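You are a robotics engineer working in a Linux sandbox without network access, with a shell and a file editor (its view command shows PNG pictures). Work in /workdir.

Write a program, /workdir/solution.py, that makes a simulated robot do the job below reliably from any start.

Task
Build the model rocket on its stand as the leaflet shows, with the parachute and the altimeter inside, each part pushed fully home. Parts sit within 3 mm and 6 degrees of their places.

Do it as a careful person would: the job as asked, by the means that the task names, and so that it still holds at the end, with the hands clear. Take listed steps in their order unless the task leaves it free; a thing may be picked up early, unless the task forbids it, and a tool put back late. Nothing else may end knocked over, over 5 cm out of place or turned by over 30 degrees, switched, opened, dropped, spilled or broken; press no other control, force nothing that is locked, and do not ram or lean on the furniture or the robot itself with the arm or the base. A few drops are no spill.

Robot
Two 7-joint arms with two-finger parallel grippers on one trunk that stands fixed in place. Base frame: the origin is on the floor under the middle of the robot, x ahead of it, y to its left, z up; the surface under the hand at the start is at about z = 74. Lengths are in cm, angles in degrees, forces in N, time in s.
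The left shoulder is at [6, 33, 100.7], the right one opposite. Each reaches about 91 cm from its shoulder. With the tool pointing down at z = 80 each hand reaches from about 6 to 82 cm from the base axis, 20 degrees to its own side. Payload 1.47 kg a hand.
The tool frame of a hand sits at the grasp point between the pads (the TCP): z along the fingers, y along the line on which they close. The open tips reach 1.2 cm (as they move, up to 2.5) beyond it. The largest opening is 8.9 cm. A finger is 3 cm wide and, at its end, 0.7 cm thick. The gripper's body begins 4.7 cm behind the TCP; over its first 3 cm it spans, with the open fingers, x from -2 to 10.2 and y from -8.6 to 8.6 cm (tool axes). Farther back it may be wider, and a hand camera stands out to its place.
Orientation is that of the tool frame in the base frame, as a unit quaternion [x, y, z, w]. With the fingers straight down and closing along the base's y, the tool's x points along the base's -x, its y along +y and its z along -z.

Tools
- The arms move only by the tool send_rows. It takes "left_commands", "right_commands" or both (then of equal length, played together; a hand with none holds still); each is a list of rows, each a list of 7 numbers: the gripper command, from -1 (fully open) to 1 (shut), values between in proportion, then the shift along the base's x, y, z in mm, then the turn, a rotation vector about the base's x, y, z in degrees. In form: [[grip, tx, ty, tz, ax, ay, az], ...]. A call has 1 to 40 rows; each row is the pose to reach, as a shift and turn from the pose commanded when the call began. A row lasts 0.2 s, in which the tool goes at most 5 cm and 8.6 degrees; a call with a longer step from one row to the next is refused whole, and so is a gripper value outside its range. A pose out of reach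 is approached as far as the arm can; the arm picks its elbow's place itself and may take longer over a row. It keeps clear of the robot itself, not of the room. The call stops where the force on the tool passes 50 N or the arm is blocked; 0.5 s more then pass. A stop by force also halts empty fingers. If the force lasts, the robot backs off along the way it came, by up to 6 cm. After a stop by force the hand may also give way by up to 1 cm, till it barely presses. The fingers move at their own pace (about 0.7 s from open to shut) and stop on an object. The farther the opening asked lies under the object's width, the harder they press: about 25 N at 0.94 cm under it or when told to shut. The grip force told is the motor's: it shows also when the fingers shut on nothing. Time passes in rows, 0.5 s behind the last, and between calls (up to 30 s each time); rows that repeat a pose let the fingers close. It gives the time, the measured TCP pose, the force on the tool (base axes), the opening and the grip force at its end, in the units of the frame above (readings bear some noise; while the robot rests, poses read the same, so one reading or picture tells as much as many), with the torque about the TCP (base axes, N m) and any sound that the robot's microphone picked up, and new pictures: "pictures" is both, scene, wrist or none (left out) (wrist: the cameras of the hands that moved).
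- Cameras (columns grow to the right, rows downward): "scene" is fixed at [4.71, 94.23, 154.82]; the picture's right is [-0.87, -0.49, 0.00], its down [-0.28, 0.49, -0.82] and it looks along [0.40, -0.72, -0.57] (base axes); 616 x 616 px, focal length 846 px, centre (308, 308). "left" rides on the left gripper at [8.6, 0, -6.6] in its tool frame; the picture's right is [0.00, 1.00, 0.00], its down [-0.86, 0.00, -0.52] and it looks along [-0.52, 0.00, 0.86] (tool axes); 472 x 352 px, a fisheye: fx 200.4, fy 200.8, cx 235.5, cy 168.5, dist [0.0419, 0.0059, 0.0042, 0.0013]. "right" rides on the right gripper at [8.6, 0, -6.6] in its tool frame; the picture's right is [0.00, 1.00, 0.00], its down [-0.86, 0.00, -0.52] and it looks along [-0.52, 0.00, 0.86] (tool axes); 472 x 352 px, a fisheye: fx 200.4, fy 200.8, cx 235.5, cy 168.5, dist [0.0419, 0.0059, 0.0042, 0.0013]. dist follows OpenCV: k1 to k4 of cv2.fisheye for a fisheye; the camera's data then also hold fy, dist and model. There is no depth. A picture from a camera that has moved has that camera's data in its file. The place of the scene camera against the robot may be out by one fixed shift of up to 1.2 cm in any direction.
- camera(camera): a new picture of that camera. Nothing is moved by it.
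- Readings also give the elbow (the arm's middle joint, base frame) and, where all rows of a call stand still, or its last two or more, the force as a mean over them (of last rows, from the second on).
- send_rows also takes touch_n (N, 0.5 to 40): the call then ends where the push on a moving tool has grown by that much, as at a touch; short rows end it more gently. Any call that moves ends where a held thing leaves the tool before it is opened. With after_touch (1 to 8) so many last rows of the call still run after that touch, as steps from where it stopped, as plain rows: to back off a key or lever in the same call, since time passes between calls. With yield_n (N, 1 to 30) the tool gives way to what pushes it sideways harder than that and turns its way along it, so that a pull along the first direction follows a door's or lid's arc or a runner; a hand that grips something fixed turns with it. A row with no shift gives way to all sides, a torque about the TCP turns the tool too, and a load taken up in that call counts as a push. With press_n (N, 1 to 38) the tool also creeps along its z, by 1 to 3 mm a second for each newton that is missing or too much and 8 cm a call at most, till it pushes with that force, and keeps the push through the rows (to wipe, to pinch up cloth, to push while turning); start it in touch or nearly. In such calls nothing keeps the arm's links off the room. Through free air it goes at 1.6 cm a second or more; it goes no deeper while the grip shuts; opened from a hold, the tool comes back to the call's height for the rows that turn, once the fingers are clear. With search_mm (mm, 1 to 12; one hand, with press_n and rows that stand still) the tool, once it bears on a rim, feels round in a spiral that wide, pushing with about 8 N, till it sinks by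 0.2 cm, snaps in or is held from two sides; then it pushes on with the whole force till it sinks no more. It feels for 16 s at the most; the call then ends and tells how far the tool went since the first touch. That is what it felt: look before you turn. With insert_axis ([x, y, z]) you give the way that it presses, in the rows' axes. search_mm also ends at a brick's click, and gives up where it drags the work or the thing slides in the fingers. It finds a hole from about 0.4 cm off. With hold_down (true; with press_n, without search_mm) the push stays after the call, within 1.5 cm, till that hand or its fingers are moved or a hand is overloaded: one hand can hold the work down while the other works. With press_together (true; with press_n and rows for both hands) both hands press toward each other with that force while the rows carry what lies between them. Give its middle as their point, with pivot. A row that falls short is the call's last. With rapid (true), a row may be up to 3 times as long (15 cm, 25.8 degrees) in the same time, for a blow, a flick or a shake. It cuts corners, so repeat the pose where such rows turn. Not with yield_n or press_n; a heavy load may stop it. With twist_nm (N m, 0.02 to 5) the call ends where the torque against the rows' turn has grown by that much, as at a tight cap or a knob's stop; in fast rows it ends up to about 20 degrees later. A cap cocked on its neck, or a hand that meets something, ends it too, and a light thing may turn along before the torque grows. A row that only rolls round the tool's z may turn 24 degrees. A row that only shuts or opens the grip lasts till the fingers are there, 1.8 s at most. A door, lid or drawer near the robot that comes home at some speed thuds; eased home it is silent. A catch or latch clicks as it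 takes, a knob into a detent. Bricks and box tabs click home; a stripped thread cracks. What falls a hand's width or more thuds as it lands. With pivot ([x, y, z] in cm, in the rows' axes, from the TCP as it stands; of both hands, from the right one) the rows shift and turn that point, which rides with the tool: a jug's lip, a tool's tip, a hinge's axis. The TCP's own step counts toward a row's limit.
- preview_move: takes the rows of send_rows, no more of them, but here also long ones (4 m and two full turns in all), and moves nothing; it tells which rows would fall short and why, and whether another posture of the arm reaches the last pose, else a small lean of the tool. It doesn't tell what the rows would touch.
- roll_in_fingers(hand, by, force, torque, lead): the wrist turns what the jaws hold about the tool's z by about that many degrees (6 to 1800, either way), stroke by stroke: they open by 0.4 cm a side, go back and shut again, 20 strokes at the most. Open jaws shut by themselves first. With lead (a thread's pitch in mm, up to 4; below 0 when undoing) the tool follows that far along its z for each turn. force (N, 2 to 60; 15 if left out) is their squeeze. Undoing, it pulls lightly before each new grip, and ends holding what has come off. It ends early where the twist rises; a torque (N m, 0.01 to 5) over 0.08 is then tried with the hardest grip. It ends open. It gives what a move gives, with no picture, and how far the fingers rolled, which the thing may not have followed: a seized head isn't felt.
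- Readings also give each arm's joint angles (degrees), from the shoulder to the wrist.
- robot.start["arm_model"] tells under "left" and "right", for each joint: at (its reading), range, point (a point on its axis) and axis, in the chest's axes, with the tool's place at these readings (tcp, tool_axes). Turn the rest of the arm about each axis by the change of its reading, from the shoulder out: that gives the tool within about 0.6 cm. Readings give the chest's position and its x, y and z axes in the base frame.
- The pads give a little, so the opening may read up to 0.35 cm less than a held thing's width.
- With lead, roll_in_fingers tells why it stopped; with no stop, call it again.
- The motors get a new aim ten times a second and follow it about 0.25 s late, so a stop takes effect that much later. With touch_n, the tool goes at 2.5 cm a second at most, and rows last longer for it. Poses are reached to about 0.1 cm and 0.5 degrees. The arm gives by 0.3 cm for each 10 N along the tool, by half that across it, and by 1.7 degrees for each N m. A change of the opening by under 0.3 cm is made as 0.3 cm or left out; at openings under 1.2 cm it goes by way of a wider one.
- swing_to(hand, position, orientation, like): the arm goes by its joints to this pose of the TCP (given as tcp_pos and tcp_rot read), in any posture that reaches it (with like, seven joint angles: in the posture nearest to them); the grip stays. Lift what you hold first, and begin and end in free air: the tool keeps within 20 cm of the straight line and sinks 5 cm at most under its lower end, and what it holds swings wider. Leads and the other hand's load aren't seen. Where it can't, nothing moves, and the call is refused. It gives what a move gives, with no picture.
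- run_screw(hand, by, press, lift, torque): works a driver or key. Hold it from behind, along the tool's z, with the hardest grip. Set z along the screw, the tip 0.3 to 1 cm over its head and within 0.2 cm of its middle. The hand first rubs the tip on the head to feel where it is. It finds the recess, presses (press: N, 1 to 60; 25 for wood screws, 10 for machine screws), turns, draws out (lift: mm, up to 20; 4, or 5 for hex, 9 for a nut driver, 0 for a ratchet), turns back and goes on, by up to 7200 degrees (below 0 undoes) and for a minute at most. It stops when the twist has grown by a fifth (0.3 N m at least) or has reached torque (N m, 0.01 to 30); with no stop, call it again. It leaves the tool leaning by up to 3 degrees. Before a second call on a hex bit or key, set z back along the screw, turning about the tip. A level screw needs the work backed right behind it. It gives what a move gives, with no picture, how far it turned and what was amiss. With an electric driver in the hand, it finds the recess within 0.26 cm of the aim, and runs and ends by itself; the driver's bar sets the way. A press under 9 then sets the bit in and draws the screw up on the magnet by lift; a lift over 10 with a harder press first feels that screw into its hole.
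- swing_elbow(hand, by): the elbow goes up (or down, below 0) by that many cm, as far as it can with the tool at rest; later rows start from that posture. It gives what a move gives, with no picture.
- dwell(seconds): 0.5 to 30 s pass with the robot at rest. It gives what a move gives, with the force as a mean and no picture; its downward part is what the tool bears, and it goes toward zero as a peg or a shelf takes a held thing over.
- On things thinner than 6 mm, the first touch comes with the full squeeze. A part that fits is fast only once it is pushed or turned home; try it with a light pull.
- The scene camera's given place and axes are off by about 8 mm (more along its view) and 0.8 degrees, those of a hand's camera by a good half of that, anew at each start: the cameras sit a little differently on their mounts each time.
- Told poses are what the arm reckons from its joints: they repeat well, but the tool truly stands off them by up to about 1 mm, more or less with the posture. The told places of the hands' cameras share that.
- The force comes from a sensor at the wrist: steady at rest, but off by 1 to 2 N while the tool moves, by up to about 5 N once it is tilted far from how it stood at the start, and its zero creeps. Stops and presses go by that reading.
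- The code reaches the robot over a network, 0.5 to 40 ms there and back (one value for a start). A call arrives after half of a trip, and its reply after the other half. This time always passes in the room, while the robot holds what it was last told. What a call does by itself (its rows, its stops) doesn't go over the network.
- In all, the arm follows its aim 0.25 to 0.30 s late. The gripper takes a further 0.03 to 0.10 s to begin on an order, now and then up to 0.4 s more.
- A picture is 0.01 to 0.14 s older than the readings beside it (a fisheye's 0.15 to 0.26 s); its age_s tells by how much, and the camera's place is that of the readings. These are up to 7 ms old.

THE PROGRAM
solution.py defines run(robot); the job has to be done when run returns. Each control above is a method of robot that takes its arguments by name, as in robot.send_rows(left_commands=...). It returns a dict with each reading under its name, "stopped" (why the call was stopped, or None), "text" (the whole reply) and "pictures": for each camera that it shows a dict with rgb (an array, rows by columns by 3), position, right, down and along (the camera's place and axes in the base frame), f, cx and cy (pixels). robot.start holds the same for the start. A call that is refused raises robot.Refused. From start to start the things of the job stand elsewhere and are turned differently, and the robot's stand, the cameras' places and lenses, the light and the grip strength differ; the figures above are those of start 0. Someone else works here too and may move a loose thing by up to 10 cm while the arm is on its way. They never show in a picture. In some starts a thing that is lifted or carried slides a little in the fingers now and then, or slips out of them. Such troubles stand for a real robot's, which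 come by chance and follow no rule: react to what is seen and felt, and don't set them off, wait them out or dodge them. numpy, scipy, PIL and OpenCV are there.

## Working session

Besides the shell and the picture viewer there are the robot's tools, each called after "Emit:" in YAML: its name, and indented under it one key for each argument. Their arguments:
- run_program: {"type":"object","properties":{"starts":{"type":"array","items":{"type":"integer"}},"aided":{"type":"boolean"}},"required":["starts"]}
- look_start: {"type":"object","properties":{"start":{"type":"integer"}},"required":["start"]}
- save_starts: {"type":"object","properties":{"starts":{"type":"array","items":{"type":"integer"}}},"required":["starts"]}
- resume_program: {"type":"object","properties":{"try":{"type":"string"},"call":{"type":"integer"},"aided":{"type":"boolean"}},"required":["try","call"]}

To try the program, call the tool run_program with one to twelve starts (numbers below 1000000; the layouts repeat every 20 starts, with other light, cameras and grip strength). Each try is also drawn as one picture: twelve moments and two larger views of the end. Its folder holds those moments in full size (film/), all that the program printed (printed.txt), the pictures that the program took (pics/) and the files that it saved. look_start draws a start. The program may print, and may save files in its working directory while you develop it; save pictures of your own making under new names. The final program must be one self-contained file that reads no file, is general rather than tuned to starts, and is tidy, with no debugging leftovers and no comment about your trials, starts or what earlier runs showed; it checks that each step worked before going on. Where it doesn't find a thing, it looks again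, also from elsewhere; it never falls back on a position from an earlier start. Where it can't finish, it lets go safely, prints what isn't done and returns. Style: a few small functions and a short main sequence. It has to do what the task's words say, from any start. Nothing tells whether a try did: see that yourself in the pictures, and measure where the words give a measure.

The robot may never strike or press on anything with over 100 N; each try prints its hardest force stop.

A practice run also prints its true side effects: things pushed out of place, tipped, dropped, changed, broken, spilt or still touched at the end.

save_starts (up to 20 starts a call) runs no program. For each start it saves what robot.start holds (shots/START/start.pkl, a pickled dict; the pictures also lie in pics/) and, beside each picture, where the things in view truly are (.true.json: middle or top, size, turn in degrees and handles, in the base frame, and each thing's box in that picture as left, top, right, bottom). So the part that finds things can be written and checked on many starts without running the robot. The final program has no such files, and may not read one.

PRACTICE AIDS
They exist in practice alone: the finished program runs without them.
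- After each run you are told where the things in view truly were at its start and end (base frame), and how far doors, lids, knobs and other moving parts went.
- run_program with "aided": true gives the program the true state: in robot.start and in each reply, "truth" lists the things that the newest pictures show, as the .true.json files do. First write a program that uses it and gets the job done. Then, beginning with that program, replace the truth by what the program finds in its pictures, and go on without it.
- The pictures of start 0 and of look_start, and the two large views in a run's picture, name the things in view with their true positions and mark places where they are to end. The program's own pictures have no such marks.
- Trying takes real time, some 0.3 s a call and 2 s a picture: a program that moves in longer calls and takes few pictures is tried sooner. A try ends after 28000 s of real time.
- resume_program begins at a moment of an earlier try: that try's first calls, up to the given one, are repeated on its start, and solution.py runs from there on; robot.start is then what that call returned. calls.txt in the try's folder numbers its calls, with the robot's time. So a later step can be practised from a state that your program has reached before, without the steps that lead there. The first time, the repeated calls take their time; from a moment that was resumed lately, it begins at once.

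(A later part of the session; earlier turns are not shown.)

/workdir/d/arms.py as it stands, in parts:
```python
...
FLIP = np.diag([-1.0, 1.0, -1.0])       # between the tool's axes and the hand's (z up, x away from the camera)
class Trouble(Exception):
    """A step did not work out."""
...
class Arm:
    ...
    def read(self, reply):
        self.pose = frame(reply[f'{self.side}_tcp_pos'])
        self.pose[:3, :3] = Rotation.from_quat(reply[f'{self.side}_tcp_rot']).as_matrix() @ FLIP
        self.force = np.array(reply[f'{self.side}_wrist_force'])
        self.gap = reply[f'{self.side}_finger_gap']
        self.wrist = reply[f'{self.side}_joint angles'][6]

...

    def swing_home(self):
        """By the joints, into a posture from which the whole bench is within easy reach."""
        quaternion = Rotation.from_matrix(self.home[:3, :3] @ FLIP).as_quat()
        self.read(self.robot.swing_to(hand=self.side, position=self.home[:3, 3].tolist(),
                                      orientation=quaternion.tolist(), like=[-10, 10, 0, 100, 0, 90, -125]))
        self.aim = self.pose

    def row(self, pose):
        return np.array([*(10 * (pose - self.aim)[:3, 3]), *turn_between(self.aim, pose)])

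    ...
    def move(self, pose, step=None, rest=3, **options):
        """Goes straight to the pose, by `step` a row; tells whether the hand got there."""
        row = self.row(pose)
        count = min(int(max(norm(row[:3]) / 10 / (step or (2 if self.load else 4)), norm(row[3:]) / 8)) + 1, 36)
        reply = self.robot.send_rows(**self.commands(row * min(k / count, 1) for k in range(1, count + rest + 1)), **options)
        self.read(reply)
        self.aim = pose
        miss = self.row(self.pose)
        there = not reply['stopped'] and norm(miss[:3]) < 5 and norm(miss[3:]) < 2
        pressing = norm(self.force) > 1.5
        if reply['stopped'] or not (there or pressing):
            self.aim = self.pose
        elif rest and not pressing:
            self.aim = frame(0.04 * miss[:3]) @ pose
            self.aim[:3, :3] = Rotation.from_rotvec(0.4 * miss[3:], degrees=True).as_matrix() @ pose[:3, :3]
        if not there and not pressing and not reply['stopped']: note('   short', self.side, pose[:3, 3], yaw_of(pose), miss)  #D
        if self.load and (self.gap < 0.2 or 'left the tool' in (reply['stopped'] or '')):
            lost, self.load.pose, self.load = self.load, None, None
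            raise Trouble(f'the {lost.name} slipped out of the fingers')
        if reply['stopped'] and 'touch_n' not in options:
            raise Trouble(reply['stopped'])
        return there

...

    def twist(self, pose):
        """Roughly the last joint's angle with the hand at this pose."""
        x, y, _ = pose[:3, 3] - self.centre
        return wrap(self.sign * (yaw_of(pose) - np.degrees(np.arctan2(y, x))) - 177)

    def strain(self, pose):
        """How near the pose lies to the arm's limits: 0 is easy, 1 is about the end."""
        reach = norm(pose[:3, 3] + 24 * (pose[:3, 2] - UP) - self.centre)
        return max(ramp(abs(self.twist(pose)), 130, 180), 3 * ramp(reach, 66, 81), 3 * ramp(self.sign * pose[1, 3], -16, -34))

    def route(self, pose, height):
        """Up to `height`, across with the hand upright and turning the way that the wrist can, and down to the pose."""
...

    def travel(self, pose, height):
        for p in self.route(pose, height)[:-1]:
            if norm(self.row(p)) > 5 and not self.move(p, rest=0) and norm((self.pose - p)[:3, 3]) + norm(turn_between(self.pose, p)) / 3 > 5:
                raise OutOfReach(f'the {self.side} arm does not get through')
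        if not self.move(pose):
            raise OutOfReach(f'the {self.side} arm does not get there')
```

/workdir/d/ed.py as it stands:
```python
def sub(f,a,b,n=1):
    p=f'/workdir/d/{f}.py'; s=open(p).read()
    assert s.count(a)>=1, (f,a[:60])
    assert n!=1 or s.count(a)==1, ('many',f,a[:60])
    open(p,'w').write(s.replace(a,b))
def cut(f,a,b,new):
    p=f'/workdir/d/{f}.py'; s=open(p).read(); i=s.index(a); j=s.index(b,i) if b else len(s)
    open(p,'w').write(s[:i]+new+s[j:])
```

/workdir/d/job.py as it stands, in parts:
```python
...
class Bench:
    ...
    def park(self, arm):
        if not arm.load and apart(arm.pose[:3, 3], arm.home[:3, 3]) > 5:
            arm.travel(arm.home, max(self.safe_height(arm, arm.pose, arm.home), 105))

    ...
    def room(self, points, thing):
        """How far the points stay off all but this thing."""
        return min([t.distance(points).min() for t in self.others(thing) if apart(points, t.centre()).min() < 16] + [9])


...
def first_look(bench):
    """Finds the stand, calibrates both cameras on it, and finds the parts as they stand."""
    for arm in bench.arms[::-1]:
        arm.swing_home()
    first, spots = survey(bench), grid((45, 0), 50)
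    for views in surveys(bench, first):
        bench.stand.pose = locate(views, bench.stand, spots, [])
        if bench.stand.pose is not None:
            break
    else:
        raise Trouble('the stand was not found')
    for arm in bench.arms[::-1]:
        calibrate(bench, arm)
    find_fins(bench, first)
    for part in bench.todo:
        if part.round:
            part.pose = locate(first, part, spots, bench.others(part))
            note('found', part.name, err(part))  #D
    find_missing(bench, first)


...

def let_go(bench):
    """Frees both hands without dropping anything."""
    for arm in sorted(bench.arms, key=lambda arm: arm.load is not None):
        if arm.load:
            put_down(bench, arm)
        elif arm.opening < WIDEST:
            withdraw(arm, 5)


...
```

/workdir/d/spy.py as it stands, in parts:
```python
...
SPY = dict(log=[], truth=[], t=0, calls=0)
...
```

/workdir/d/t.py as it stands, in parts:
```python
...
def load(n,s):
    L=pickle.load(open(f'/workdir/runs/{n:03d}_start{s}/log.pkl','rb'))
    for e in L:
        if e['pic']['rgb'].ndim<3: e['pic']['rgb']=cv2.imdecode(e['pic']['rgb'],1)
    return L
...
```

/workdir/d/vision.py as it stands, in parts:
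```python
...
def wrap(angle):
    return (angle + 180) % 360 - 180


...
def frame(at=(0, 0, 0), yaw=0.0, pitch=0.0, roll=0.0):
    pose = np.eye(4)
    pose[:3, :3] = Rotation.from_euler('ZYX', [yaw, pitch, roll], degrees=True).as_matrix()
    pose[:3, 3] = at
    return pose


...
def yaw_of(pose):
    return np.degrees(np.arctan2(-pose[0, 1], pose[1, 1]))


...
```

```bash
cd /workdir; cat d/spy.py d/build.py d/x3.py d/s.py d/v.py d/t.py d/ed.py
```

```text
import pickle, sys, traceback
NAMES = {'body tube': 'white body tube', 'parachute': 'packed parachute', 'coupler': 'blue coupler', 'altimeter': 'rocket altimeter',
         'clear tube': 'clear payload tube', 'nose cone': 'red nose cone', 'stand': 'rocket tail', 'fin holder': 'fin holder'}
SPY = dict(log=[], truth=[], t=0, calls=0)
LIMIT = 15
np.set_printoptions(precision=2, suppress=True, linewidth=200)


def note(*a):
    with open('out.txt', 'a') as f:
        print('%4d %3d %5.0f' % (SPY['calls'], len(SPY['log']) - 1, SPY['t']), *[('%.2f' % x if isinstance(x, (float, np.floating)) else x) for x in a], file=f)


def err(thing):
    if thing.pose is None:
        return 'NONE'
    c = thing.centre()
    ts = [t for t in SPY['truth'] if t['name'] == NAMES.get(thing.name, 'rocket fin')]
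    if not ts:
        return 'unseen'
    t = min(ts, key=lambda t: norm(t['centre'] - c))
    return 'err %s true %s tilt %.0f/%s' % (c - t['centre'], t['centre'], np.degrees(np.arccos(np.clip(thing.pose[2, 2], -1, 1))), t['tilt'])


def tail_yaw():
    return [t['yaw'] + 90 for t in SPY['truth'] if 'tail' in t['name']]


def hook(spy, name, k):
    return getattr(spy.robot, name)(**k)


class Spy:
    def __init__(self, robot):
        self.robot, self.start, self.Refused = robot, robot.start, robot.Refused
        self.last = robot.start

    def __getattr__(self, name):
        def call(**k):
            r = hook(self, name, k)
            SPY['calls'] += 1
            SPY['t'] = r.get('time_s', SPY['t'])
            if 'left_tcp_pos' in r or 'right_tcp_pos' in r:
                self.last = {**self.last, **r}
            extra = [l for l in r['text'].split('\n') if l and not l.startswith(('left_', 'right_', 'chest', 'time_s')) and 'joints allow' not in l]
            if name not in ('camera', 'preview_move') and (r['stopped'] or extra) and not (len(extra) == 1 and 'as much as was asked' in extra[0]):
                note('   >>', name, str(extra)[:200])
            if name == 'camera':
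                side = k['camera']
                if r.get('truth'):
                    seen = {t['name'] for t in r['truth']}
                    SPY['truth'] = [t for t in SPY['truth'] if t['name'] not in seen] + r['truth']
                f, tags = sys._getframe(2), []
                while f and len(tags) < 2:
                    if f.f_code.co_name not in ('look', '<listcomp>', '<genexpr>', 'surveys'):
                        tags.append(f.f_code.co_name)
                    f = f.f_back
                b = SPY['bench']
                SPY['log'].append(dict(tag='%d %s' % (len(SPY['log']), tags[0]), pic=r['pictures'][side], side=side, truth=r.get('truth'), mount=b.arms[side == 'right'].mount,
                                       poses={t.name: t.pose for t in b.others(None)}, todo=[t.name for t in b.todo],
                                       pos=self.last.get(side + '_tcp_pos'), quat=self.last.get(side + '_tcp_rot'), gap=self.last.get(side + '_finger_gap'), call=SPY['calls']))
            return r
        return call

    def save(self):
        note('END', [t.name for t in SPY['bench'].todo])
        for e in SPY['log']:
            e['pic'] = {**e['pic'], 'rgb': cv2.imencode('.png', np.ascontiguousarray(e['pic']['rgb']))[1]}
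        pickle.dump(SPY['log'], open('log.pkl', 'wb'))


def held(arm):
    thing = arm.load
    c = placed(arm.held(), thing.middle)
    ts = [t for t in SPY['truth'] if t['name'] == NAMES.get(thing.name, 'rocket fin')]
    if not ts:
        return ''
    t = min(ts, key=lambda t: norm(t['centre'] - c))
    return 'TRUE %s tilt %s' % ((t['centre'] - c) @ arm.held()[:3, :3], t['tilt'])
import sys,re
dev=len(sys.argv)<2 or sys.argv[1]!='final'
s=''.join(open(f'/workdir/d/{f}.py').read() for f in ['vision','things','arms','job']+(['spy'] if dev else []))
if dev and len(sys.argv)>1 and sys.argv[1]!='dev': s+='\n'+open(sys.argv[1]).read()
if not dev: s=''.join(l for l in s.splitlines(True) if not l.rstrip().endswith('#D'))
compile(s,'solution.py','exec')
open('/workdir/solution.py','w').write(s); print(len(s.splitlines()),'lines')
# drops every part once, somewhere on its way
import random
LIMIT = 30
DROP = dict(done=set(), count=0, at=None, rng=None)
def hook(spy, name, k):
    b = SPY['bench']
    if DROP['rng'] is None: DROP['rng'] = random.Random(int(spy.start['pictures']['left']['rgb'].sum()) + SEED)
    rng = DROP['rng']
    if name == 'send_rows':
        side = 'left' if 'left_commands' in k else 'right'; arm = b.arms[side == 'right']; rows = k[side + '_commands']
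        if arm.load and arm.load.name not in DROP['done'] and arm.load.name in WHICH and b.todo[0] is arm.load:
            if DROP['at'] is None: DROP['at'], DROP['count'] = rng.randint(4, 45), 0
            j = DROP['at'] - DROP['count']
            if 'touch_n' in k: j = 0
            if j < len(rows):
                DROP['done'].add(arm.load.name); DROP['at'] = None
                g = 1 - 2 * (arm.gap + 1.2) / WIDEST
                new = [list(r) for r in rows[:j + 2]]
                for r in new[j:]: r[0] = g
                r = spy.robot.send_rows(**{side + '_commands': new})
                r = spy.robot.send_rows(**{side + '_commands': [[1, 0, 0, 0, 0, 0, 0]] * 2})
                note('DROP', arm.load.name, r[side + '_tcp_pos'])
                return {**r, 'stopped': 'the held thing left the tool'}
            DROP['count'] += len(rows)
    return getattr(spy.robot, name)(**k)
SEED = 0
WHICH = ['fin 1', 'fin 2', 'fin 3', 'body tube', 'parachute', 'coupler', 'altimeter', 'clear tube', 'nose cone']
# summary of the events of a run
import sys,glob,re
for f in sorted(glob.glob(f'/workdir/runs/{int(sys.argv[1]):03d}_start*/out.txt'),key=lambda f:int(f.split('start')[1].split('/')[0])):
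    if len(sys.argv)>2 and f.split('start')[1].split('/')[0] not in sys.argv[2:]: continue
    print('==',f.split('/')[3]); cur=''; last=''
    for l in open(f):
        l=l.rstrip(); w=l[15:].strip()
        v=[[float(x) for x in b.split()] for b in re.findall(r'\[([-\d\. e+]+)\]',w)]
        if w.startswith('grasp'): cur=w[6:12]+w[w.index(' yaw')-6:w.index(' yaw')]
        show=w.startswith(('TROUBLE','DROP','short','END','EVENT')) or 'Error' in l
        if '>>' in w and 'as much as was asked' not in w and "['stops so far" not in w: show=True
        if w.startswith('seek') and ('holder' not in w or 'NONE' in w): show=True; w=re.sub(r'\[.*?\] ','',w,1)
        if w.startswith('grasp') and float(w.split('rel')[1].split()[0])<0.5: show=True
        if w.startswith('touch') and max(map(abs,v[0]))>0.35: show=True; w=w[:w.index(']')+1]
        if w.startswith('home') and abs(float(w.split()[1]))>0.2: show=True
        if w.startswith('entered') and not re.search(r' [012] \[',w): show=True
        if w.startswith('found') and ('NONE' in w or (v and max(map(abs,v[0][:2]))>0.6)): show=True
        if w.startswith('confirm') and (float(re.search(r' (\d\.\d\d) ',w)[1])<0.45 or max(map(abs,v[0]))>0.6): show=True
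        if w.startswith('in hand') and (max(map(abs,v[0]))>0.3 or (w.split()[-2]=='tilt' and int(w.split()[-1])>3)): show=True
        if w.startswith('seated') and (0.1<float(re.search(r' (\d\.\d\d) ',w)[1])<0.35 or (v[-1] and abs(v[-1][0])>2)): show=True
        if show and w[:40]!=last: print(l[:9],cur,'|',re.sub(r' +',' ',w.replace('>> send_rows','>>'))[:150]); last=w[:40]
# usage: v.py [crop|full] scale cols run:idx,idx ...
import sys,pickle,glob,cv2,numpy as np
sys.path.insert(0,'/workdir/w')
from mont import mont
mode,scale,cols=sys.argv[1],float(sys.argv[2]),int(sys.argv[3]); ims=[]
for a in sys.argv[4:]:
    r,idx=a.split(':'); n,s=r.split('_'); L=pickle.load(open(f'/workdir/runs/{int(n):03d}_start{s}/log.pkl','rb'))
    for i in idx.split(','):
        for k in (range(int(i.split('-')[0]),int(i.split('-')[1])+1) if '-' in i[1:] else [int(i)]):
            if k>=len(L): continue
            e=L[k]; im=e['pic']['rgb']; im=cv2.imdecode(im,1) if im.ndim<3 else im
            if mode=='crop': im=im[100:320,126:346]
            im=cv2.resize(np.ascontiguousarray(im),None,fx=scale,fy=scale,interpolation=cv2.INTER_CUBIC); cv2.putText(im,r+' '+e['tag'],(5,15),0,0.5,(255,255,0),1); ims.append(im)
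mont(ims,cols,'/workdir/w/m.png')
import sys,pickle,glob,time
sys.path.insert(0,'/workdir/w')
import os
for _f in ('vision','things','arms','job'):
    if os.path.exists(f'/workdir/d/{_f}.py'): exec(compile(open(f'/workdir/d/{_f}.py').read(),_f+'.py','exec'))
from mont import mont
np.set_printoptions(precision=2,suppress=True,linewidth=200)
NAMES={'body tube':'white body tube','parachute':'packed parachute','coupler':'blue coupler','altimeter':'rocket altimeter','clear tube':'clear payload tube','nose cone':'red nose cone','stand':'rocket tail','fin holder':'fin holder'}
def draw(view,pieces,pose,half=60,scale=4,reach=2):
    c=view.project(placed(pose,np.concatenate([p.corners for p in pieces]))); c=(c.min(0)+c.max(0))/2
    M=np.array([[scale,0,scale*(half-c[0])],[0,scale,scale*(half-c[1])]],float)
    im=cv2.warpAffine(view.picture['rgb'],M,(int(2*half*scale),)*2,flags=cv2.INTER_CUBIC)
    pts,pix,n,ok=edges(view,pieces,pose,reach)
    for q,e,o in zip(view.project(placed(pose,pts)),pix,ok):
        cv2.circle(im,tuple(np.round(M@[*q,1]).astype(int)),1,(0,255,0) if o and np.linalg.norm(q-e)<1 else (255,0,255),-1)
    return im
def note(*a): print(*[('%.2f' % x if isinstance(x, (float, np.floating)) else x) for x in a])
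def load(n,s):
    L=pickle.load(open(f'/workdir/runs/{n:03d}_start{s}/log.pkl','rb'))
    for e in L:
        if e['pic']['rgb'].ndim<3: e['pic']['rgb']=cv2.imdecode(e['pic']['rgb'],1)
    return L
def vw(e): return View(e['pic'],e['mount'])
def hp(e):
    P=frame(e['pos']); P[:3,:3]=Rotation.from_quat(e['quat']).as_matrix()@FLIP; return P
def sub(f,a,b,n=1):
    p=f'/workdir/d/{f}.py'; s=open(p).read()
    assert s.count(a)>=1, (f,a[:60])
    assert n!=1 or s.count(a)==1, ('many',f,a[:60])
    open(p,'w').write(s.replace(a,b))
def cut(f,a,b,new):
    p=f'/workdir/d/{f}.py'; s=open(p).read(); i=s.index(a); j=s.index(b,i) if b else len(s)
    open(p,'w').write(s[:i]+new+s[j:])
```

```bash
cd /workdir; ls runs/019_start1; grep -n -B12 -A3 "TROUBLE" runs/019_start1/out.txt | head -90 | cut -c1-220; head -5 runs/019_start1/calls.txt | cut -c1-300
```

```text
calls.txt
film
film.png
out.txt
pics
printed.txt
solution.py
13-  93  25   148    confirm coupler 0.76 [-0.02  0.02  0.  ] err [0.01 0.05 0.03] true [43.2, -6.1, 75.7] tilt 0/0
14-  94  25   150    shut 4.23 [-0.5  0.   0.1]
15-  95  25   151 aside coupler [ 37.67 -10.03  74.  ] 75.00
16-  99  25   160    touch [ 0.  0. -0.] [-0.6  0.3  0.4]
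17- 102  25   164 grasp fin 1 left yaw -147.78 up 1.00 rel 1.00 cost 2.82 room 0.64
18- 107  26   171    confirm fin 1 0.87 [0.16 0.07 0.  ] err [0.2  0.18 0.  ] true [50.0, 18.4, 77.3] tilt 0/0
19- 110  27   175    confirm fin 1 0.79 [-0.27  0.01  0.  ] err [-0.01  0.    0.  ] true [50.0, 18.4, 77.3] tilt 0/0
20- 111  27   176    shut 0.39 [-0.4  0.4 -0.1]
21- 116  28   184    in hand fin 1 0.36 [0.   0.05 0.  ] gap 0.39 TRUE [-0.01 -0.    0.01] tilt 0
22- 116  28   184    axis 0.72 [0.01 0.02] 0.14 [0.0]
23- 117  28   186 DROP fin 1 [46.68, 4.04, 89.45]
24- 118  28   188    >> send_rows []
25: 118  28   188 TROUBLE the fin 1 slipped out of the fingers
26- 126  30   198 seated fin 1 0.00 [0. 0. 0.] err [-4.88  2.38  3.9 ] true [52.6, 1.7, 74.3] tilt 0/90 [0.0]
27- 148  36   231    stock fin 2 0.40 err [ 0.23 -0.1   0.  ] true [47.5, 22.3, 77.3] tilt 0/0
28- 148  36   231    stock fin 3 0.42 err [ 0.23 -0.11  0.  ] true [45.1, 26.1, 77.3] tilt 0/0
--
83- 232  49   387       z 76.88 [44.94  4.02] [0.1 0.3 0.1]
84- 233  49   388       z 76.36 [44.88  4.12] [0.2 0.2 0.2]
85- 234  49   389       z 75.87 [44.93  4.09] [0.1 0.1 0.1]
86- 235  49   390       z 75.83 [44.95  4.06] [-3.1  2.4  8.2]
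87- 235  49   390 home 0.13 [-3.1  2.4  8.2]
88- 245  51   403 seated fin 1 0.73 [-0.09 -0.04 -0.04] err [0.02 0.1  0.  ] true [47.7, 4.0, 78.2] tilt 0/1 [0.0]
89- 246  51   403 grasp fin 2 left yaw -146.99 up 1.00 rel 1.00 cost 4.06 room 0.65
90- 249  52   408    confirm fin 2 0.87 [0.11 0.05 0.  ] err [0.14 0.18 0.  ] true [47.5, 22.3, 77.3] tilt 0/0
91- 252  53   412    confirm fin 2 0.84 [0.   0.02 0.  ] err [0.16 0.17 0.  ] true [47.5, 22.3, 77.3] tilt 0/0
92- 253  53   414    shut 0.39 [-0.3  0.2  0.3]
93- 255  53   417 DROP fin 2 [47.11, -3.28, 90.16]
94- 256  53   421    >> send_rows []
95: 256  53   421 TROUBLE the fin 2 slipped out of the fingers
96- 266  55   434 seated fin 2 0.00 [0. 0. 0.] err [-7.39  4.31  0.  ] true [47.7, 4.0, 78.2] tilt 0/1 [0.0]
97- 289  61   470    stock fin 3 0.47 err [ 0.13 -0.09  0.  ] true [45.0, 26.2, 77.3] tilt 0/0
98- 289  61   470    stock body tube 0.58 err [-0.06 -0.02  0.  ] true [53.5, -11.0, 78.5] tilt 0/0
--
116- 319  69   530       guess fin 2 [48.84 -9.54 74.4 ] [ 1.   -0.02  0.  ] vote 0.78 share 0.84 0.90
117- 319  69   530       guess fin 2 [49.13 -9.17 74.19] [ 0.16 -0.99 -0.07] vote 0.78 share 0.35 0.41
118- 319  69   530       guess fin 2 [48.81 -9.55 74.06] [ 1.   -0.02 -0.03] vote 0.76 share 0.76 0.90
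119- 319  69   530       guess fin 2 [47.29 -8.84 74.4 ] [-0.84 -0.54  0.  ] vote 0.71 share 0.38 0.39
120- 319  69   530       guess fin 2 [49.28 -9.14 74.4 ] [0.03 1.   0.  ] vote 0.69 share 0.33 0.33
121- 319  69   530       guess fin 2 [ 47.03 -10.3   74.66] [-0.57  0.59 -0.57] vote 0.69 share 0.37 0.43
122- 319  69   530       guess fin 2 [47.28 -9.06 74.4 ] [-0.82  0.57  0.  ] vote 0.69 share 0.51 0.55
123- 319  69   530       guess fin 2 [46.67 -9.46 74.04] [-0.13 -0.25  0.96] vote 0.68 share 0.34 0.40
124- 319  69   530       guess fin 2 [47.32 -9.17 75.23] [-0.56 -0.83  0.03] vote 0.66 share 0.26 0.30
125- 319  69   530       guess fin 2 [47.82 -7.53 74.12] [0.56 0.82 0.09] vote 0.65 share 0.37 0.44
126- 319  69   530 seek fin 2 [48.85 -9.49 74.4 ] err [-0.06 -0.14  0.1 ] true [48.9, -9.4, 74.3] tilt 90/90
127- 322  69   542    >> send_rows ['the right forearm leant on something, up to 81 N', 'hardest press of base, trunk or arm so far: 80 N', 'stops so far: 1', 'stopped in row 4 (right hand): the arm was blocked (forearm 
128: 322  69   542 TROUBLE stopped in row 4 (right hand): the arm was blocked (forearm on something outside); the commanded pose is now the measured one
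129- 323  69   544    >> send_rows ['the right forearm leant on something, up to 87 N', 'hardest press of base, trunk or arm so far: 86 N', 'stops so far: 2', 'stopped in row 3 (right hand): the arm was blocked (forearm 
130: 323  69   544 TROUBLE stopped in row 3 (right hand): the arm was blocked (forearm on something outside); the commanded pose is now the measured one
131- 324  69   545    >> send_rows ['the right forearm leant on something, up to 15 N', 'hardest press of base, trunk or arm so far: 86 N', 'stops so far: 3', 'stopped in row 3 (right hand): the arm was blocked (forearm 
132: 324  69   545 TROUBLE stopped in row 3 (right hand): the arm was blocked (forearm on something outside); the commanded pose is now the measured one
133- 325  69   548    >> send_rows ['the right forearm leant on something, up to 86 N', 'hardest press of base, trunk or arm so far: 86 N', 'stops so far: 4', 'stopped in row 3 (right hand): the arm was blocked (forearm 
134: 325  69   548 TROUBLE stopped in row 3 (right hand): the arm was blocked (forearm on something outside); the commanded pose is now the measured one
135- 326  69   548    >> send_rows ['the right forearm leant on something, up to 18 N', 'hardest press of base, trunk or arm so far: 86 N', 'stops so far: 5', 'stopped in row 3 (right hand): the arm was blocked (forearm 
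136: 326  69   548 TROUBLE stopped in row 3 (right hand): the arm was blocked (forearm on something outside); the commanded pose is now the measured one
137- 327  69   550    >> send_rows ['the right forearm leant on something, up to 73 N', 'hardest press of base, trunk or arm so far: 86 N', 'stops so far: 6', 'stopped in row 3 (right hand): the arm was blocked (forearm 
1 2.2 s swing_to
2 4.6 s swing_to
3 6.5 s send_rows
4 7.8 s send_rows
5 7.8 s camera
```

View /workdir/runs/019_start1/film.png

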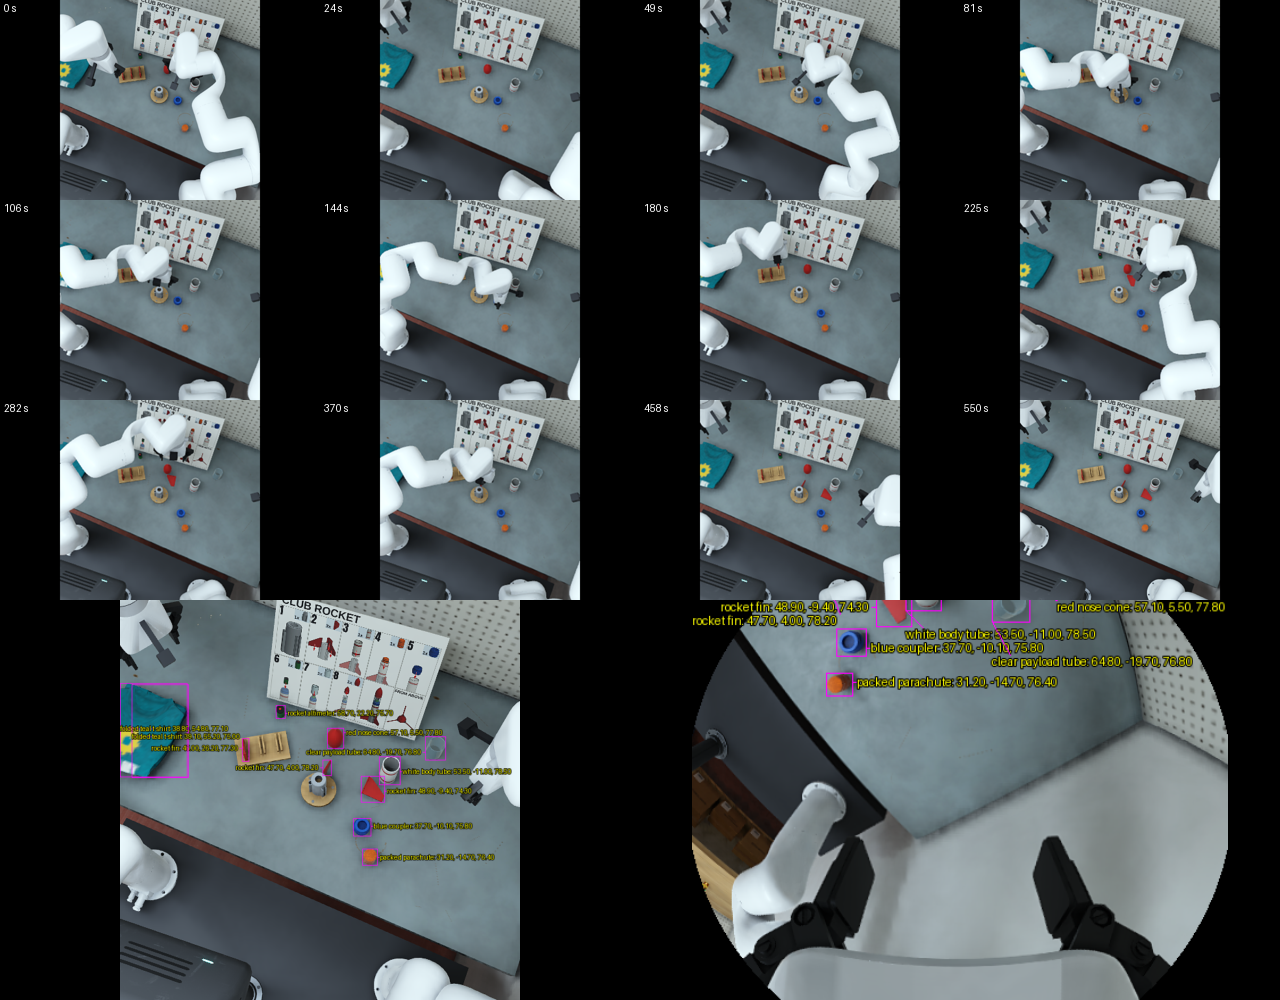

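```bash
cd /workdir; python3 - <<'E'
import pickle,numpy as np
np.set_printoptions(precision=2,suppress=True,linewidth=200)
import glob
s=pickle.load(open(sorted(glob.glob('shots/*/start.pkl'))[0],'rb'))
print(s.keys()); 
import json
print(json.dumps(s['arm_model'],default=lambda o:o.tolist())[:3000])
E
sed -n 315,330p runs/019_start1/calls.txt; ls runs/019_start8
```

```text
dict_keys(['stopped', 'text', 'time_s', 'left_tcp_pos', 'left_tcp_rot', 'left_wrist_force', 'left_moment', 'left_finger_gap', 'left_gripper_force', 'left_joint angles', 'left_elbow', 'right_tcp_pos', 'right_tcp_rot', 'right_wrist_force', 'right_moment', 'right_finger_gap', 'right_gripper_force', 'right_joint angles', 'right_elbow', 'chest position', 'chest axes', 'pictures', 'arm_model'])
{"left": {"at": [61.81, -45.65, -39.41, 122.8, -27.27, 94.99, -150.6], "range": [[-175.0, 175.0], [-116.0, 118.0], [-175.0, 175.0], [-3.0, 181.0], [-175.0, 175.0], [-95.0, 178.0], [-175.0, 175.0]], "point": [[6.0, 33.0, 0.0], [6.0, 33.0, 0.0], [-3.9, 51.47, 20.48], [0.38, 50.54, 23.38], [31.32, 37.15, 33.19], [31.32, 37.15, 33.19], [37.95, 33.45, 23.48]], "axis": [[0.0, 0.0, -1.0], [0.8814, 0.4724, 0.0], [0.3378, -0.6303, -0.699], [0.4713, 0.7561, -0.454], [-0.8678, 0.4894, -0.0858], [0.491, 0.8711, 0.0029], [-0.0003, -0.0031, 1.0]], "slides": [false, false, false, false, false, false, false], "tcp": [37.95, 33.49, 8.5], "tool_axes": [[-1.0, 0.0001, -0.0003], [0.0001, 1.0, 0.0031], [0.0003, 0.0031, -1.0]]}, "right": {"at": [24.07, 3.88, 12.94, 100.15, -0.92, 75.99, -142.41], "range": [[-175.0, 175.0], [-116.0, 118.0], [-175.0, 175.0], [-3.0, 181.0], [-175.0, 175.0], [-95.0, 178.0], [-175.0, 175.0]], "point": [[6.0, -33.0, 0.0], [6.0, -33.0, 0.0], [7.81, -32.19, 29.23], [11.99, -29.04, 28.89], [40.03, -7.91, 28.16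], [40.03, -7.91, 28.16], [46.1, -3.31, 18.47]], "axis": [[0.0, 0.0, 1.0], [-0.4078, 0.9131, 0.0], [0.0618, 0.0276, 0.9977], [-0.6014, 0.7988, 0.0151], [0.7732, 0.5867, -0.2408], [-0.6046, 0.7966, -0.0005], [0.0013, 0.0004, -1.0]], "slides": [false, false, false, false, false, false, false], "tcp": [46.12, -3.31, 3.49], "tool_axes": [[-1.0, 0.0069, -0.0013], [0.0069, 1.0, 0.0004], [0.0013, 0.0004, -1.0]]}}
315 521.8 s camera
316 524.6 s send_rows
317 525.9 s send_rows
318 525.9 s camera
319 528.7 s send_rows
320 530.0 s send_rows
321 530.0 s camera
322 535.9 s send_rows
323 539.5 s send_rows
324 542.0 s send_rows
325 544.2 s send_rows
326 545.2 s send_rows
327 547.5 s send_rows
328 548.5 s send_rows
329 549.9 s send_rows
calls.txt
film
film.png
log.pkl
out.txt
pics
printed.txt
solution.py
```

```bash
cd /workdir; python3 - <<'E'
import sys; sys.path.insert(0,'d')
from ed import *
sub('spy',"""            extra = [l for l""","""            if name not in ('camera', 'preview_move'):
                with open('joints.txt', 'a') as f:
                    for side in ('left', 'right'):
                        if side + '_commands' in k or k.get('hand') == side:
                            fr, tags = sys._getframe(1), []
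                            while fr and len(tags) < 5: tags.append(fr.f_code.co_name); fr = fr.f_back
                            print(SPY['calls'], side[0], np.round(r[side + '_tcp_pos']), np.round(r[side + '_joint angles']), np.round(r[side + '_elbow']), *tags[1:], file=f)
            extra = [l for l""")
E
cat > d/x4.py <<'E'
def run(robot):
    for s in ('left','right'):
        print(s, robot.start.get(s+'_tcp_pos'), robot.start.get(s+'_joint angles'), robot.start.get(s+'_elbow'))
E
python3 d/build.py d/x4.py
python3 - <<'E'
import glob,json,numpy as np
print(sorted(glob.glob('/workdir/runs/019_start1/pics/*'))[-4:], sorted(glob.glob('/workdir/runs/019_start1/film/*')))
E
```

```text
1099 lines
['/workdir/runs/019_start1/pics/362_right.json', '/workdir/runs/019_start1/pics/362_right.png', '/workdir/runs/019_start1/pics/365_right.json', '/workdir/runs/019_start1/pics/365_right.png'] ['/workdir/runs/019_start1/film/00_0s.png', '/workdir/runs/019_start1/film/01_24s.png', '/workdir/runs/019_start1/film/02_49s.png', '/workdir/runs/019_start1/film/03_81s.png', '/workdir/runs/019_start1/film/04_106s.png', '/workdir/runs/019_start1/film/05_144s.png', '/workdir/runs/019_start1/film/06_180s.png', '/workdir/runs/019_start1/film/07_225s.png', '/workdir/runs/019_start1/film/08_282s.png', '/workdir/runs/019_start1/film/09_370s.png', '/workdir/runs/019_start1/film/10_458s.png', '/workdir/runs/019_start1/film/11_550s.png']
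```

Emit:
resume_program:
  try: "019_start1"
  call: 324
  aided: true

```text
start 1: the program ran to its end; ended at 542 s after 0 calls; force stops 0; side effects: none; picture: runs/020_start1/film.png
truly, at the start (base frame, cm): rocket fin middle [45.3, 26.0, 77.3], turned 32.0 degrees; rocket fin middle [47.7, 22.2, 77.3], turned 32.0 degrees; rocket fin middle [50.0, 18.4, 77.3], turned 32.0 degrees; white body tube middle [53.4, -11.0, 78.5], turned 125.0 degrees; packed parachute middle [31.2, -14.7, 76.4], turned 115.0 degrees; blue coupler middle [43.2, -6.1, 75.7], turned 55.0 degrees; rocket altimeter middle [58.7, 22.2, 75.7], turned 157.0 degrees; clear payload tube middle [64.8, -19.7, 76.8], turned -107.0 degrees; red nose cone middle [57.1, 5.5, 77.8], turned -6.0 degrees; rocket tail middle [43.1, 4.0, 79.0], turned -90.0 degrees; rocket leaflet middle [73.3, 7.9, 87.3], turned -84.0 degrees; fin holder middle [47.6, 22.1, 74.9], turned -58.0 degrees
truly, at the end (base frame, cm): rocket fin middle [45.0, 26.2, 77.3], turned 34.0 degrees; rocket fin middle [48.9, -9.4, 74.3], turned -91.0 degrees; rocket fin middle [47.7, 4.0, 78.2], turned 0.0 degrees; white body tube middle [53.5, -11.0, 78.5], turned 126.0 degrees; packed parachute middle [31.2, -14.7, 76.4], turned 115.0 degrees; blue coupler middle [37.7, -10.1, 75.8], turned 23.0 degrees; rocket altimeter middle [58.7, 22.2, 75.7], turned 157.0 degrees; clear payload tube middle [64.8, -19.7, 76.8], turned -107.0 degrees; red nose cone middle [57.1, 5.5, 77.8], turned -6.0 degrees; folded teal t-shirt middle [38.8, 54.8, 77.1], turned -89.0 degrees; folded teal t-shirt middle [39.1, 55.2, 75.0], turned -91.0 degrees
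left [44.05, 40.04, 115.98] [101.0, -62.5, -47.2, 94.5, -51.5, 124.4, -80.7] [14.39, 56.12, 117.4]
right [45.89, -26.95, 111.32] [87.3, -34.2, -55.5, 106.2, -28.7, 94.2, 12.6] [9.7, -47.2, 126.6]
```

```bash
cd /workdir; python3 d/build.py d/x3.py; sed -i 's/^LIMIT = 30/LIMIT = 3/' solution.py; grep -n "^LIMIT" solution.py; cat runs/019_start1/pics/365_right.json | head -40
```

```text
1123 lines
1014:LIMIT = 15
1099:LIMIT = 3
{"position": [45.99, -19.88, 104.65], "right": [-0.9663, 0.257, -0.0064], "down": [0.2171, 0.8286, 0.516], "along": [0.1379, 0.4972, -0.8565], "f": 200.4, "cx": 235.5, "cy": 168.5, "fy": 200.8, "dist": [0.0419, 0.0059, 0.0042, 0.0013], "model": "fisheye", "age_s": 0.188}
```

Emit:
run_program:
  starts: [1]
  aided: true

```text
start 1: the program ran to its end; ended at 317 s after 194 calls; force stops 0; side effects: none; picture: runs/021_start1/film.png
truly, at the start (base frame, cm): rocket fin middle [45.3, 26.0, 77.3], turned 32.0 degrees; rocket fin middle [47.7, 22.2, 77.3], turned 32.0 degrees; rocket fin middle [50.0, 18.4, 77.3], turned 32.0 degrees; white body tube middle [53.4, -11.0, 78.5], turned 125.0 degrees; packed parachute middle [31.2, -14.7, 76.4], turned 115.0 degrees; blue coupler middle [43.2, -6.1, 75.7], turned 55.0 degrees; rocket altimeter middle [58.7, 22.2, 75.7], turned 157.0 degrees; clear payload tube middle [64.8, -19.7, 76.8], turned -107.0 degrees; red nose cone middle [57.1, 5.5, 77.8], turned -6.0 degrees; rocket tail middle [43.1, 4.0, 79.0], turned -90.0 degrees; rocket leaflet middle [73.3, 7.9, 87.3], turned -84.0 degrees; fin holder middle [47.6, 22.1, 74.9], turned -58.0 degrees
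truly, at the end (base frame, cm): rocket fin middle [45.1, 26.1, 77.3], turned 33.0 degrees; rocket fin middle [47.5, 22.3, 77.3], turned 33.0 degrees; rocket fin middle [53.9, 2.2, 74.3], turned -60.0 degrees; white body tube middle [53.4, -11.0, 78.5], turned 125.0 degrees; packed parachute middle [31.2, -14.7, 76.4], turned 115.0 degrees; blue coupler middle [37.7, -10.1, 75.8], turned 20.0 degrees; rocket altimeter middle [58.7, 22.2, 75.7], turned 157.0 degrees; clear payload tube middle [64.8, -19.7, 76.8], turned -107.0 degrees; red nose cone middle [57.4, 5.5, 77.9], turned -4.0 degrees; folded teal t-shirt middle [38.8, 54.8, 77.1], turned -89.0 degrees; folded teal t-shirt middle [39.1, 55.2, 75.0], turned -91.0 degrees
Trouble: the fin 1 slipped out of the fingers
Trouble: there is no way to take the fin 1
Trouble: stopped in row 6 (right hand): the arm was blocked (forearm on something outside); the commanded pose is now the measured one
Not fitted: fin 1, fin 2, fin 3, body tube, parachute, coupler, altimeter, clear tube, nose cone
```

```bash
cd /workdir; cat runs/021_start1/joints.txt | sed 's/\. / /g; s/\.\]/]/g; s/  */ /g' | awk 'NR<45 || NR>95' | cut -c1-130; grep -v guess runs/021_start1/out.txt | tail -15 | cut -c1-200
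```

```text
1 r [ 44 -40 116] [ -9 -15 -2 101 -0 94 -130] [ 3 -33 130] first_look run <module> _run_code
2 l [ 44 40 116] [ -10 -15 -1 101 -0 94 -130] [ 4 33 130] first_look run <module> _run_code
3 l [ 38 29 108] [ 3 -30 3 126 1 84 -154] [ -4 33 129] travel go look survey
4 l [ 38 29 108] [ 3 -30 3 126 1 84 -154] [ -4 33 129] travel go look survey
6 l [ 48 8 108] [ 12 2 19 96 -1 82 -129] [ 12 30 130] travel go look survey
7 l [ 48 8 108] [ 12 2 19 96 -1 82 -129] [ 12 30 130] travel go look survey
9 l [ 45 10 108] [ 11 -6 19 104 2 81 -56] [ 8 31 130] travel go look survey
10 l [ 42 12 108] [ 6 -13 22 111 5 81 16] [ 4 31 130] travel go look survey
11 l [ 42 12 108] [ 6 -13 22 111 5 81 16] [ 4 31 130] travel go look survey
13 l [ 44 40 116] [ 6 -16 -13 101 -4 94 -127] [ 3 34 130] travel park go look
14 l [ 44 40 116] [ 6 -16 -13 101 -4 94 -127] [ 3 34 130] travel park go look
15 r [ 38 -29 108] [ 4 -30 3 127 1 84 -154] [ -4 -33 129] travel go look survey
16 r [ 38 -29 108] [ 4 -30 3 126 1 84 -154] [ -4 -33 129] travel go look survey
18 r [ 48 -8 108] [ 13 2 19 96 -1 82 -129] [ 12 -30 130] travel go look survey
19 r [ 48 -8 108] [ 13 2 19 96 -1 82 -129] [ 12 -30 130] travel go look survey
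21 r [ 45 -10 108] [ 11 -5 18 104 2 81 -56] [ 8 -31 130] travel go look survey
22 r [ 42 -12 108] [ 6 -13 21 111 5 81 16] [ 4 -31 130] travel go look survey
23 r [ 42 -12 108] [ 6 -13 21 111 4 81 16] [ 4 -31 130] travel go look survey
25 r [43 -4 98] [ 15 -1 23 116 0 65 -42] [ 10 -30 130] travel go look calibrate
26 r [43 4 88] [ 15 18 33 112 -12 53 -96] [ 18 -27 127] travel go look calibrate
27 r [43 4 88] [ 15 18 33 112 -12 53 -96] [ 18 -27 127] travel go look calibrate
29 r [49 0 88] [ 11 22 30 107 -13 55 -104] [ 20 -28 126] travel go look calibrate
30 r [49 0 88] [ 11 22 30 107 -13 55 -103] [ 20 -28 126] travel go look calibrate
32 r [47 -0 90] [ 17 15 23 110 -7 56 -47] [ 17 -27 128] travel go look calibrate
33 r [47 -0 90] [ 17 15 23 110 -7 56 -47] [ 17 -27 128] travel go look calibrate
35 r [36 -0 87] [ 25 3 22 131 -2 46 19] [ 11 -29 130] travel go look calibrate
36 r [36 -0 87] [ 25 3 22 131 -2 46 19] [ 11 -28 130] travel go look calibrate
38 r [43 4 96] [ 27 11 19 106 -4 64 58] [ 15 -27 129] travel go look calibrate
39 r [43 4 96] [ 27 11 19 106 -4 64 58] [ 14 -27 129] travel go look calibrate
41 r [46 8 88] [ 35 24 12 101 -6 56 110] [ 19 -23 126] travel go look calibrate
42 r [46 8 88] [ 35 24 12 101 -6 56 110] [ 19 -23 126] travel go look calibrate
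44 r [43 12 88] [ 43 26 8 97 -4 57 143] [ 18 -20 125] travel go look calibrate
45 r [43 12 88] [ 43 26 8 97 -4 57 143] [ 18 -20 125] travel go look calibrate
47 r [ 43 12 105] [ 44 22 9 76 -3 83 142] [ 17 -22 126] travel park go look
48 r [ 44 -14 110] [ 26 -11 0 106 0 85 11] [ 5 -33 131] travel park go look
49 r [ 44 -40 116] [ 28 -18 -30 100 -9 96 -122] [ 3 -38 130] travel park go look
50 r [ 44 -40 116] [ 28 -18 -30 100 -9 96 -122] [ 3 -38 130] travel park go look
51 l [43 4 88] [ 27 6 12 125 -2 49 -111] [ 13 28 129] travel go look calibrate
52 l [43 4 88] [ 27 6 12 125 -2 49 -111] [ 13 28 129] travel go look calibrate
54 l [49 7 88] [ 22 11 9 118 -2 51 -118] [ 16 28 128] travel go look calibrate
55 l [49 7 88] [ 22 11 9 118 -2 50 -117] [ 16 28 128] travel go look calibrate
57 l [39 8 90] [ 26 -6 11 135 2 50 -54] [ 7 31 130] travel go look calibrate
58 l [39 8 90] [ 26 -6 11 135 2 51 -54] [ 7 31 130] travel go look calibrate
60 l [36 8 87] [ 24 -8 16 142 3 46 8] [ 6 31 130] travel go look calibrate
130 l [ 48 8 108] [ 19 2 12 96 -0 82 -129] [ 12 30 130] travel go look survey
131 l [ 48 8 108] [ 19 2 12 96 -0 82 -129] [ 11 30 130] travel go look survey
133 l [ 45 10 108] [ 18 -5 12 104 1 81 -55] [ 8 31 130] travel go look survey
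134 l [ 42 12 108] [ 13 -13 15 111 3 81 17] [ 4 32 130] travel go look survey
135 l [ 42 12 108] [ 13 -12 15 111 3 81 17] [ 4 32 130] travel go look survey
137 l [ 44 40 116] [ 15 -16 -21 101 -6 94 -125] [ 3 36 130] travel park go look
138 l [ 44 40 116] [ 15 -16 -20 101 -6 94 -125] [ 3 36 130] travel park go look
139 r [ 38 -29 108] [ 38 -33 -22 126 -12 86 -140] [ -2 -42 128] travel go look survey
140 r [ 38 -29 108] [ 38 -33 -22 126 -12 86 -140] [ -2 -42 128] travel go look survey
142 r [ 48 -8 108] [ 46 2 -15 96 0 82 -129] [ 11 -30 130] travel go look survey
143 r [ 48 -8 108] [ 45 2 -15 96 0 82 -130] [ 11 -30 130] travel go look survey
145 r [ 45 -10 108] [ 43 -5 -12 104 -1 81 -53] [ 9 -32 130] travel go look survey
146 r [ 42 -12 108] [ 41 -12 -9 111 -2 81 22] [ 6 -34 130] travel go look survey
147 r [ 42 -12 108] [ 41 -12 -10 111 -2 81 22] [ 6 -34 130] travel go look survey
149 r [ 44 -40 116] [ 49 -24 -44 100 -16 97 -115] [ 3 -42 129] travel park go look
150 r [ 44 -40 116] [ 48 -24 -44 100 -16 97 -114] [ 3 -42 129] travel park go look
151 l [46 21 98] [ 27 -11 -10 126 -2 64 -132] [ 6 34 130] travel go look look_round
152 l [46 21 98] [ 27 -11 -10 126 -2 64 -132] [ 6 34 130] travel go look look_round
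154 l [48 20 98] [ 21 -6 -4 121 -0 65 -48] [ 8 32 130] travel go look look_round
155 l [48 20 98] [ 21 -6 -4 121 -0 65 -48] [ 8 32 130] travel go look look_round
157 l [49 23 98] [ 15 -5 -2 120 -0 65 33] [ 9 32 130] travel go look look_round
158 l [49 23 98] [ 15 -5 -2 120 -0 65 33] [ 9 32 130] travel go look look_round
160 l [47 24 98] [ 9 -10 3 126 1 64 117] [ 6 33 130] travel go look look_round
161 l [47 24 98] [ 9 -10 2 126 1 64 116] [ 6 33 130] travel go look look_round
163 l [49 16 98] [ 17 -2 4 118 -0 65 41] [ 10 32 130] travel go look look_round
164 l [50 9 98] [ 20 6 9 107 -1 66 -36] [ 14 29 129] travel go look look_round
165 l [52 1 98] [ 18 18 19 93 -6 70 -111] [ 18 27 127] travel go look look_round
166 l [52 1 98] [ 18 18 19 93 -6 70 -111] [ 18 27 127] travel go look look_round
168 l [55 0 98] [ 27 23 8 85 -4 72 -29] [ 20 25 126] travel go look look_round
169 l [55 0 98] [ 27 23 8 85 -4 72 -29] [ 20 25 126] travel go look look_round
171 l [56 3 98] [36 22 -6 87 2 72 50] [ 19 24 126] travel go look look_round
172 l [56 3 98] [36 22 -6 87 2 72 50] [ 19 24 126] travel go look look_round
174 l [53 4 98] [ 45 16 -16 95 5 69 133] [ 16 25 127] travel go look look_round
175 l [53 4 98] [ 45 16 -16 95 5 69 133] [ 16 25 127] travel go look look_round
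177 l [ 48 12 101] [ 38 -2 -12 111 -0 70 43] [ 10 31 130] travel go look survey
178 l [ 43 21 105] [ 44 -19 -22 121 -7 76 -47] [ 4 38 130] travel go look survey
179 l [ 38 29 108] [ 56 -39 -34 126 -20 89 -131] [ -0 47 126] travel go look survey
180 l [ 38 29 108] [ 56 -39 -34 125 -20 89 -131] [ -0 47 126] travel go look survey
182 l [ 48 8 108] [ 66 2 -36 96 2 82 -130] [ 11 29 130] travel go look survey
183 l [ 48 8 108] [ 66 2 -36 96 2 82 -130] [ 11 29 130] travel go look survey
185 l [ 45 10 108] [ 63 -6 -31 104 -3 81 -52] [ 9 33 130] travel go look survey
186 l [ 42 12 108] [ 60 -14 -26 111 -6 81 26] [ 7 36 130] travel go look survey
187 l [ 42 12 108] [ 60 -14 -26 111 -6 81 26] [ 7 36 130] travel go look survey
189 l [ 44 40 116] [ 74 -39 -53 99 -31 105 -100] [ 6 49 126] travel park go look
190 l [ 44 40 116] [ 75 -38 -53 98 -31 105 -100] [ 6 49 126] travel park go look
191 r [ 39 -31 109] [ 55 -37 -35 122 -21 91 -128] [ 0 -47 127] travel go look survey
192 r [ 44 -40 116] [ 48 -23 -44 100 -16 97 -115] [ 3 -42 129] travel park run <module>
193 r [ 44 -40 116] [ 48 -23 -44 100 -16 97 -115] [ 3 -41 129] travel park run <module>
 148  36   229    stock body tube 0.59 err [ 0.03 -0.04  0.  ] true [53.4, -11.0, 78.5] tilt 0/0
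 148  36   229    stock parachute 0.81 err [-0.05 -0.18  0.  ] true [31.2, -14.7, 76.4] tilt 0/0
 148  36   229    stock coupler 0.80 err [-0.04  0.06 -0.07] true [37.7, -10.1, 75.8] tilt 0/0
 148  36   229    stock altimeter 0.75 err [ 0.1  -0.02 -0.05] true [58.7, 22.2, 75.7] tilt 0/0
 148  36   229    stock clear tube 0.73 err [-0.06 -0.15  0.  ] true [64.8, -19.7, 76.8] tilt 0/0
 148  36   229    stock nose cone 0.76 err [-0.31 -0.03 -0.03] true [57.4, 5.5, 77.9] tilt 0/0
 162  40   252 seek fin holder [47.51 22.21 74.8 ] err [-0.01  0.07 -0.1 ] true [47.5, 22.2, 74.9] tilt 0/0
 162  40   252 fins [0.6  0.63 0.   0.   0.26 0.17]
 176  44   283 seek fin 1 [53.85  2.14 74.4 ] err [ 0.02 -0.01  0.1 ] true [53.9, 2.2, 74.3] tilt 90/90
 176  44   283 TROUBLE there is no way to take the fin 1
 191  47   314    >> send_rows ['the right forearm leant on something, up to 20 N', 'stops so far: 1', 'stopped in row 6 (right hand): the arm was blocked (forearm on something outside); the commanded
 191  47   314 TROUBLE stopped in row 6 (right hand): the arm was blocked (forearm on something outside); the commanded pose is now the measured one
 192  47   316    >> send_rows ['the right forearm leant on something, up to 5 N', 'stops so far: 1']
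 193  47   317    >> send_rows ['stops so far: 1']
 193  47   317 END ['fin 1', 'fin 2', 'fin 3', 'body tube', 'parachute', 'coupler', 'altimeter', 'clear tube', 'nose cone']
```

```bash
cd /workdir; python3 - <<'E'
import sys; sys.path.insert(0,'d')
from ed import *
sub('arms',"self.wrist = reply[f'{self.side}_joint angles'][6]","self.shoulder, *_, self.wrist = reply[f'{self.side}_joint angles']")
cut('arms',"    def swing_home(self):","    def row(self",'''    def swing(self, pose):
        """Goes there by the joints, into the posture that has the elbow in line with the shoulder, off the room."""
        quaternion = Rotation.from_matrix(pose[:3, :3] @ FLIP).as_quat()
        like = [0, 0, -self.sign * self.bearing(pose), 100, 0, 80, self.twist(pose)]
        self.read(self.robot.swing_to(hand=self.side, position=pose[:3, 3].tolist(), orientation=quaternion.tolist(), like=like))
        self.aim = self.pose

''')
cut('arms',"    def twist(self, pose):","    def strain(",'''    def bearing(self, pose):
        x, y, _ = pose[:3, 3] - self.centre
        return float(np.degrees(np.arctan2(y, x)))

    def twist(self, pose):
        """Roughly the last joint's angle with the hand at this pose."""
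        return float(wrap(self.sign * (yaw_of(pose) - self.bearing(pose)) - 177))

''')
sub('arms',"""    def travel(self, pose, height):
""","""    def travel(self, pose, height):
        if abs(self.shoulder) > 30 and not self.load:
            self.move(self.route(pose, height + 2)[0], rest=0)
            self.swing(frame(self.aim[:3, 3], yaw_of(self.aim)))
""")
sub('arms',"raise Trouble(reply['stopped'])","raise Trouble(f'the {self.side} arm met something')")
sub('job',"arm.swing_home()","arm.swing(arm.home)")
sub('job',"""        let_go(bench)
    for arm in bench.arms:
        bench.park(arm)
""","""        let_go(bench)
        for arm in bench.arms:
            bench.park(arm)
""")
E
python3 d/build.py
```

```text
1101 lines
```

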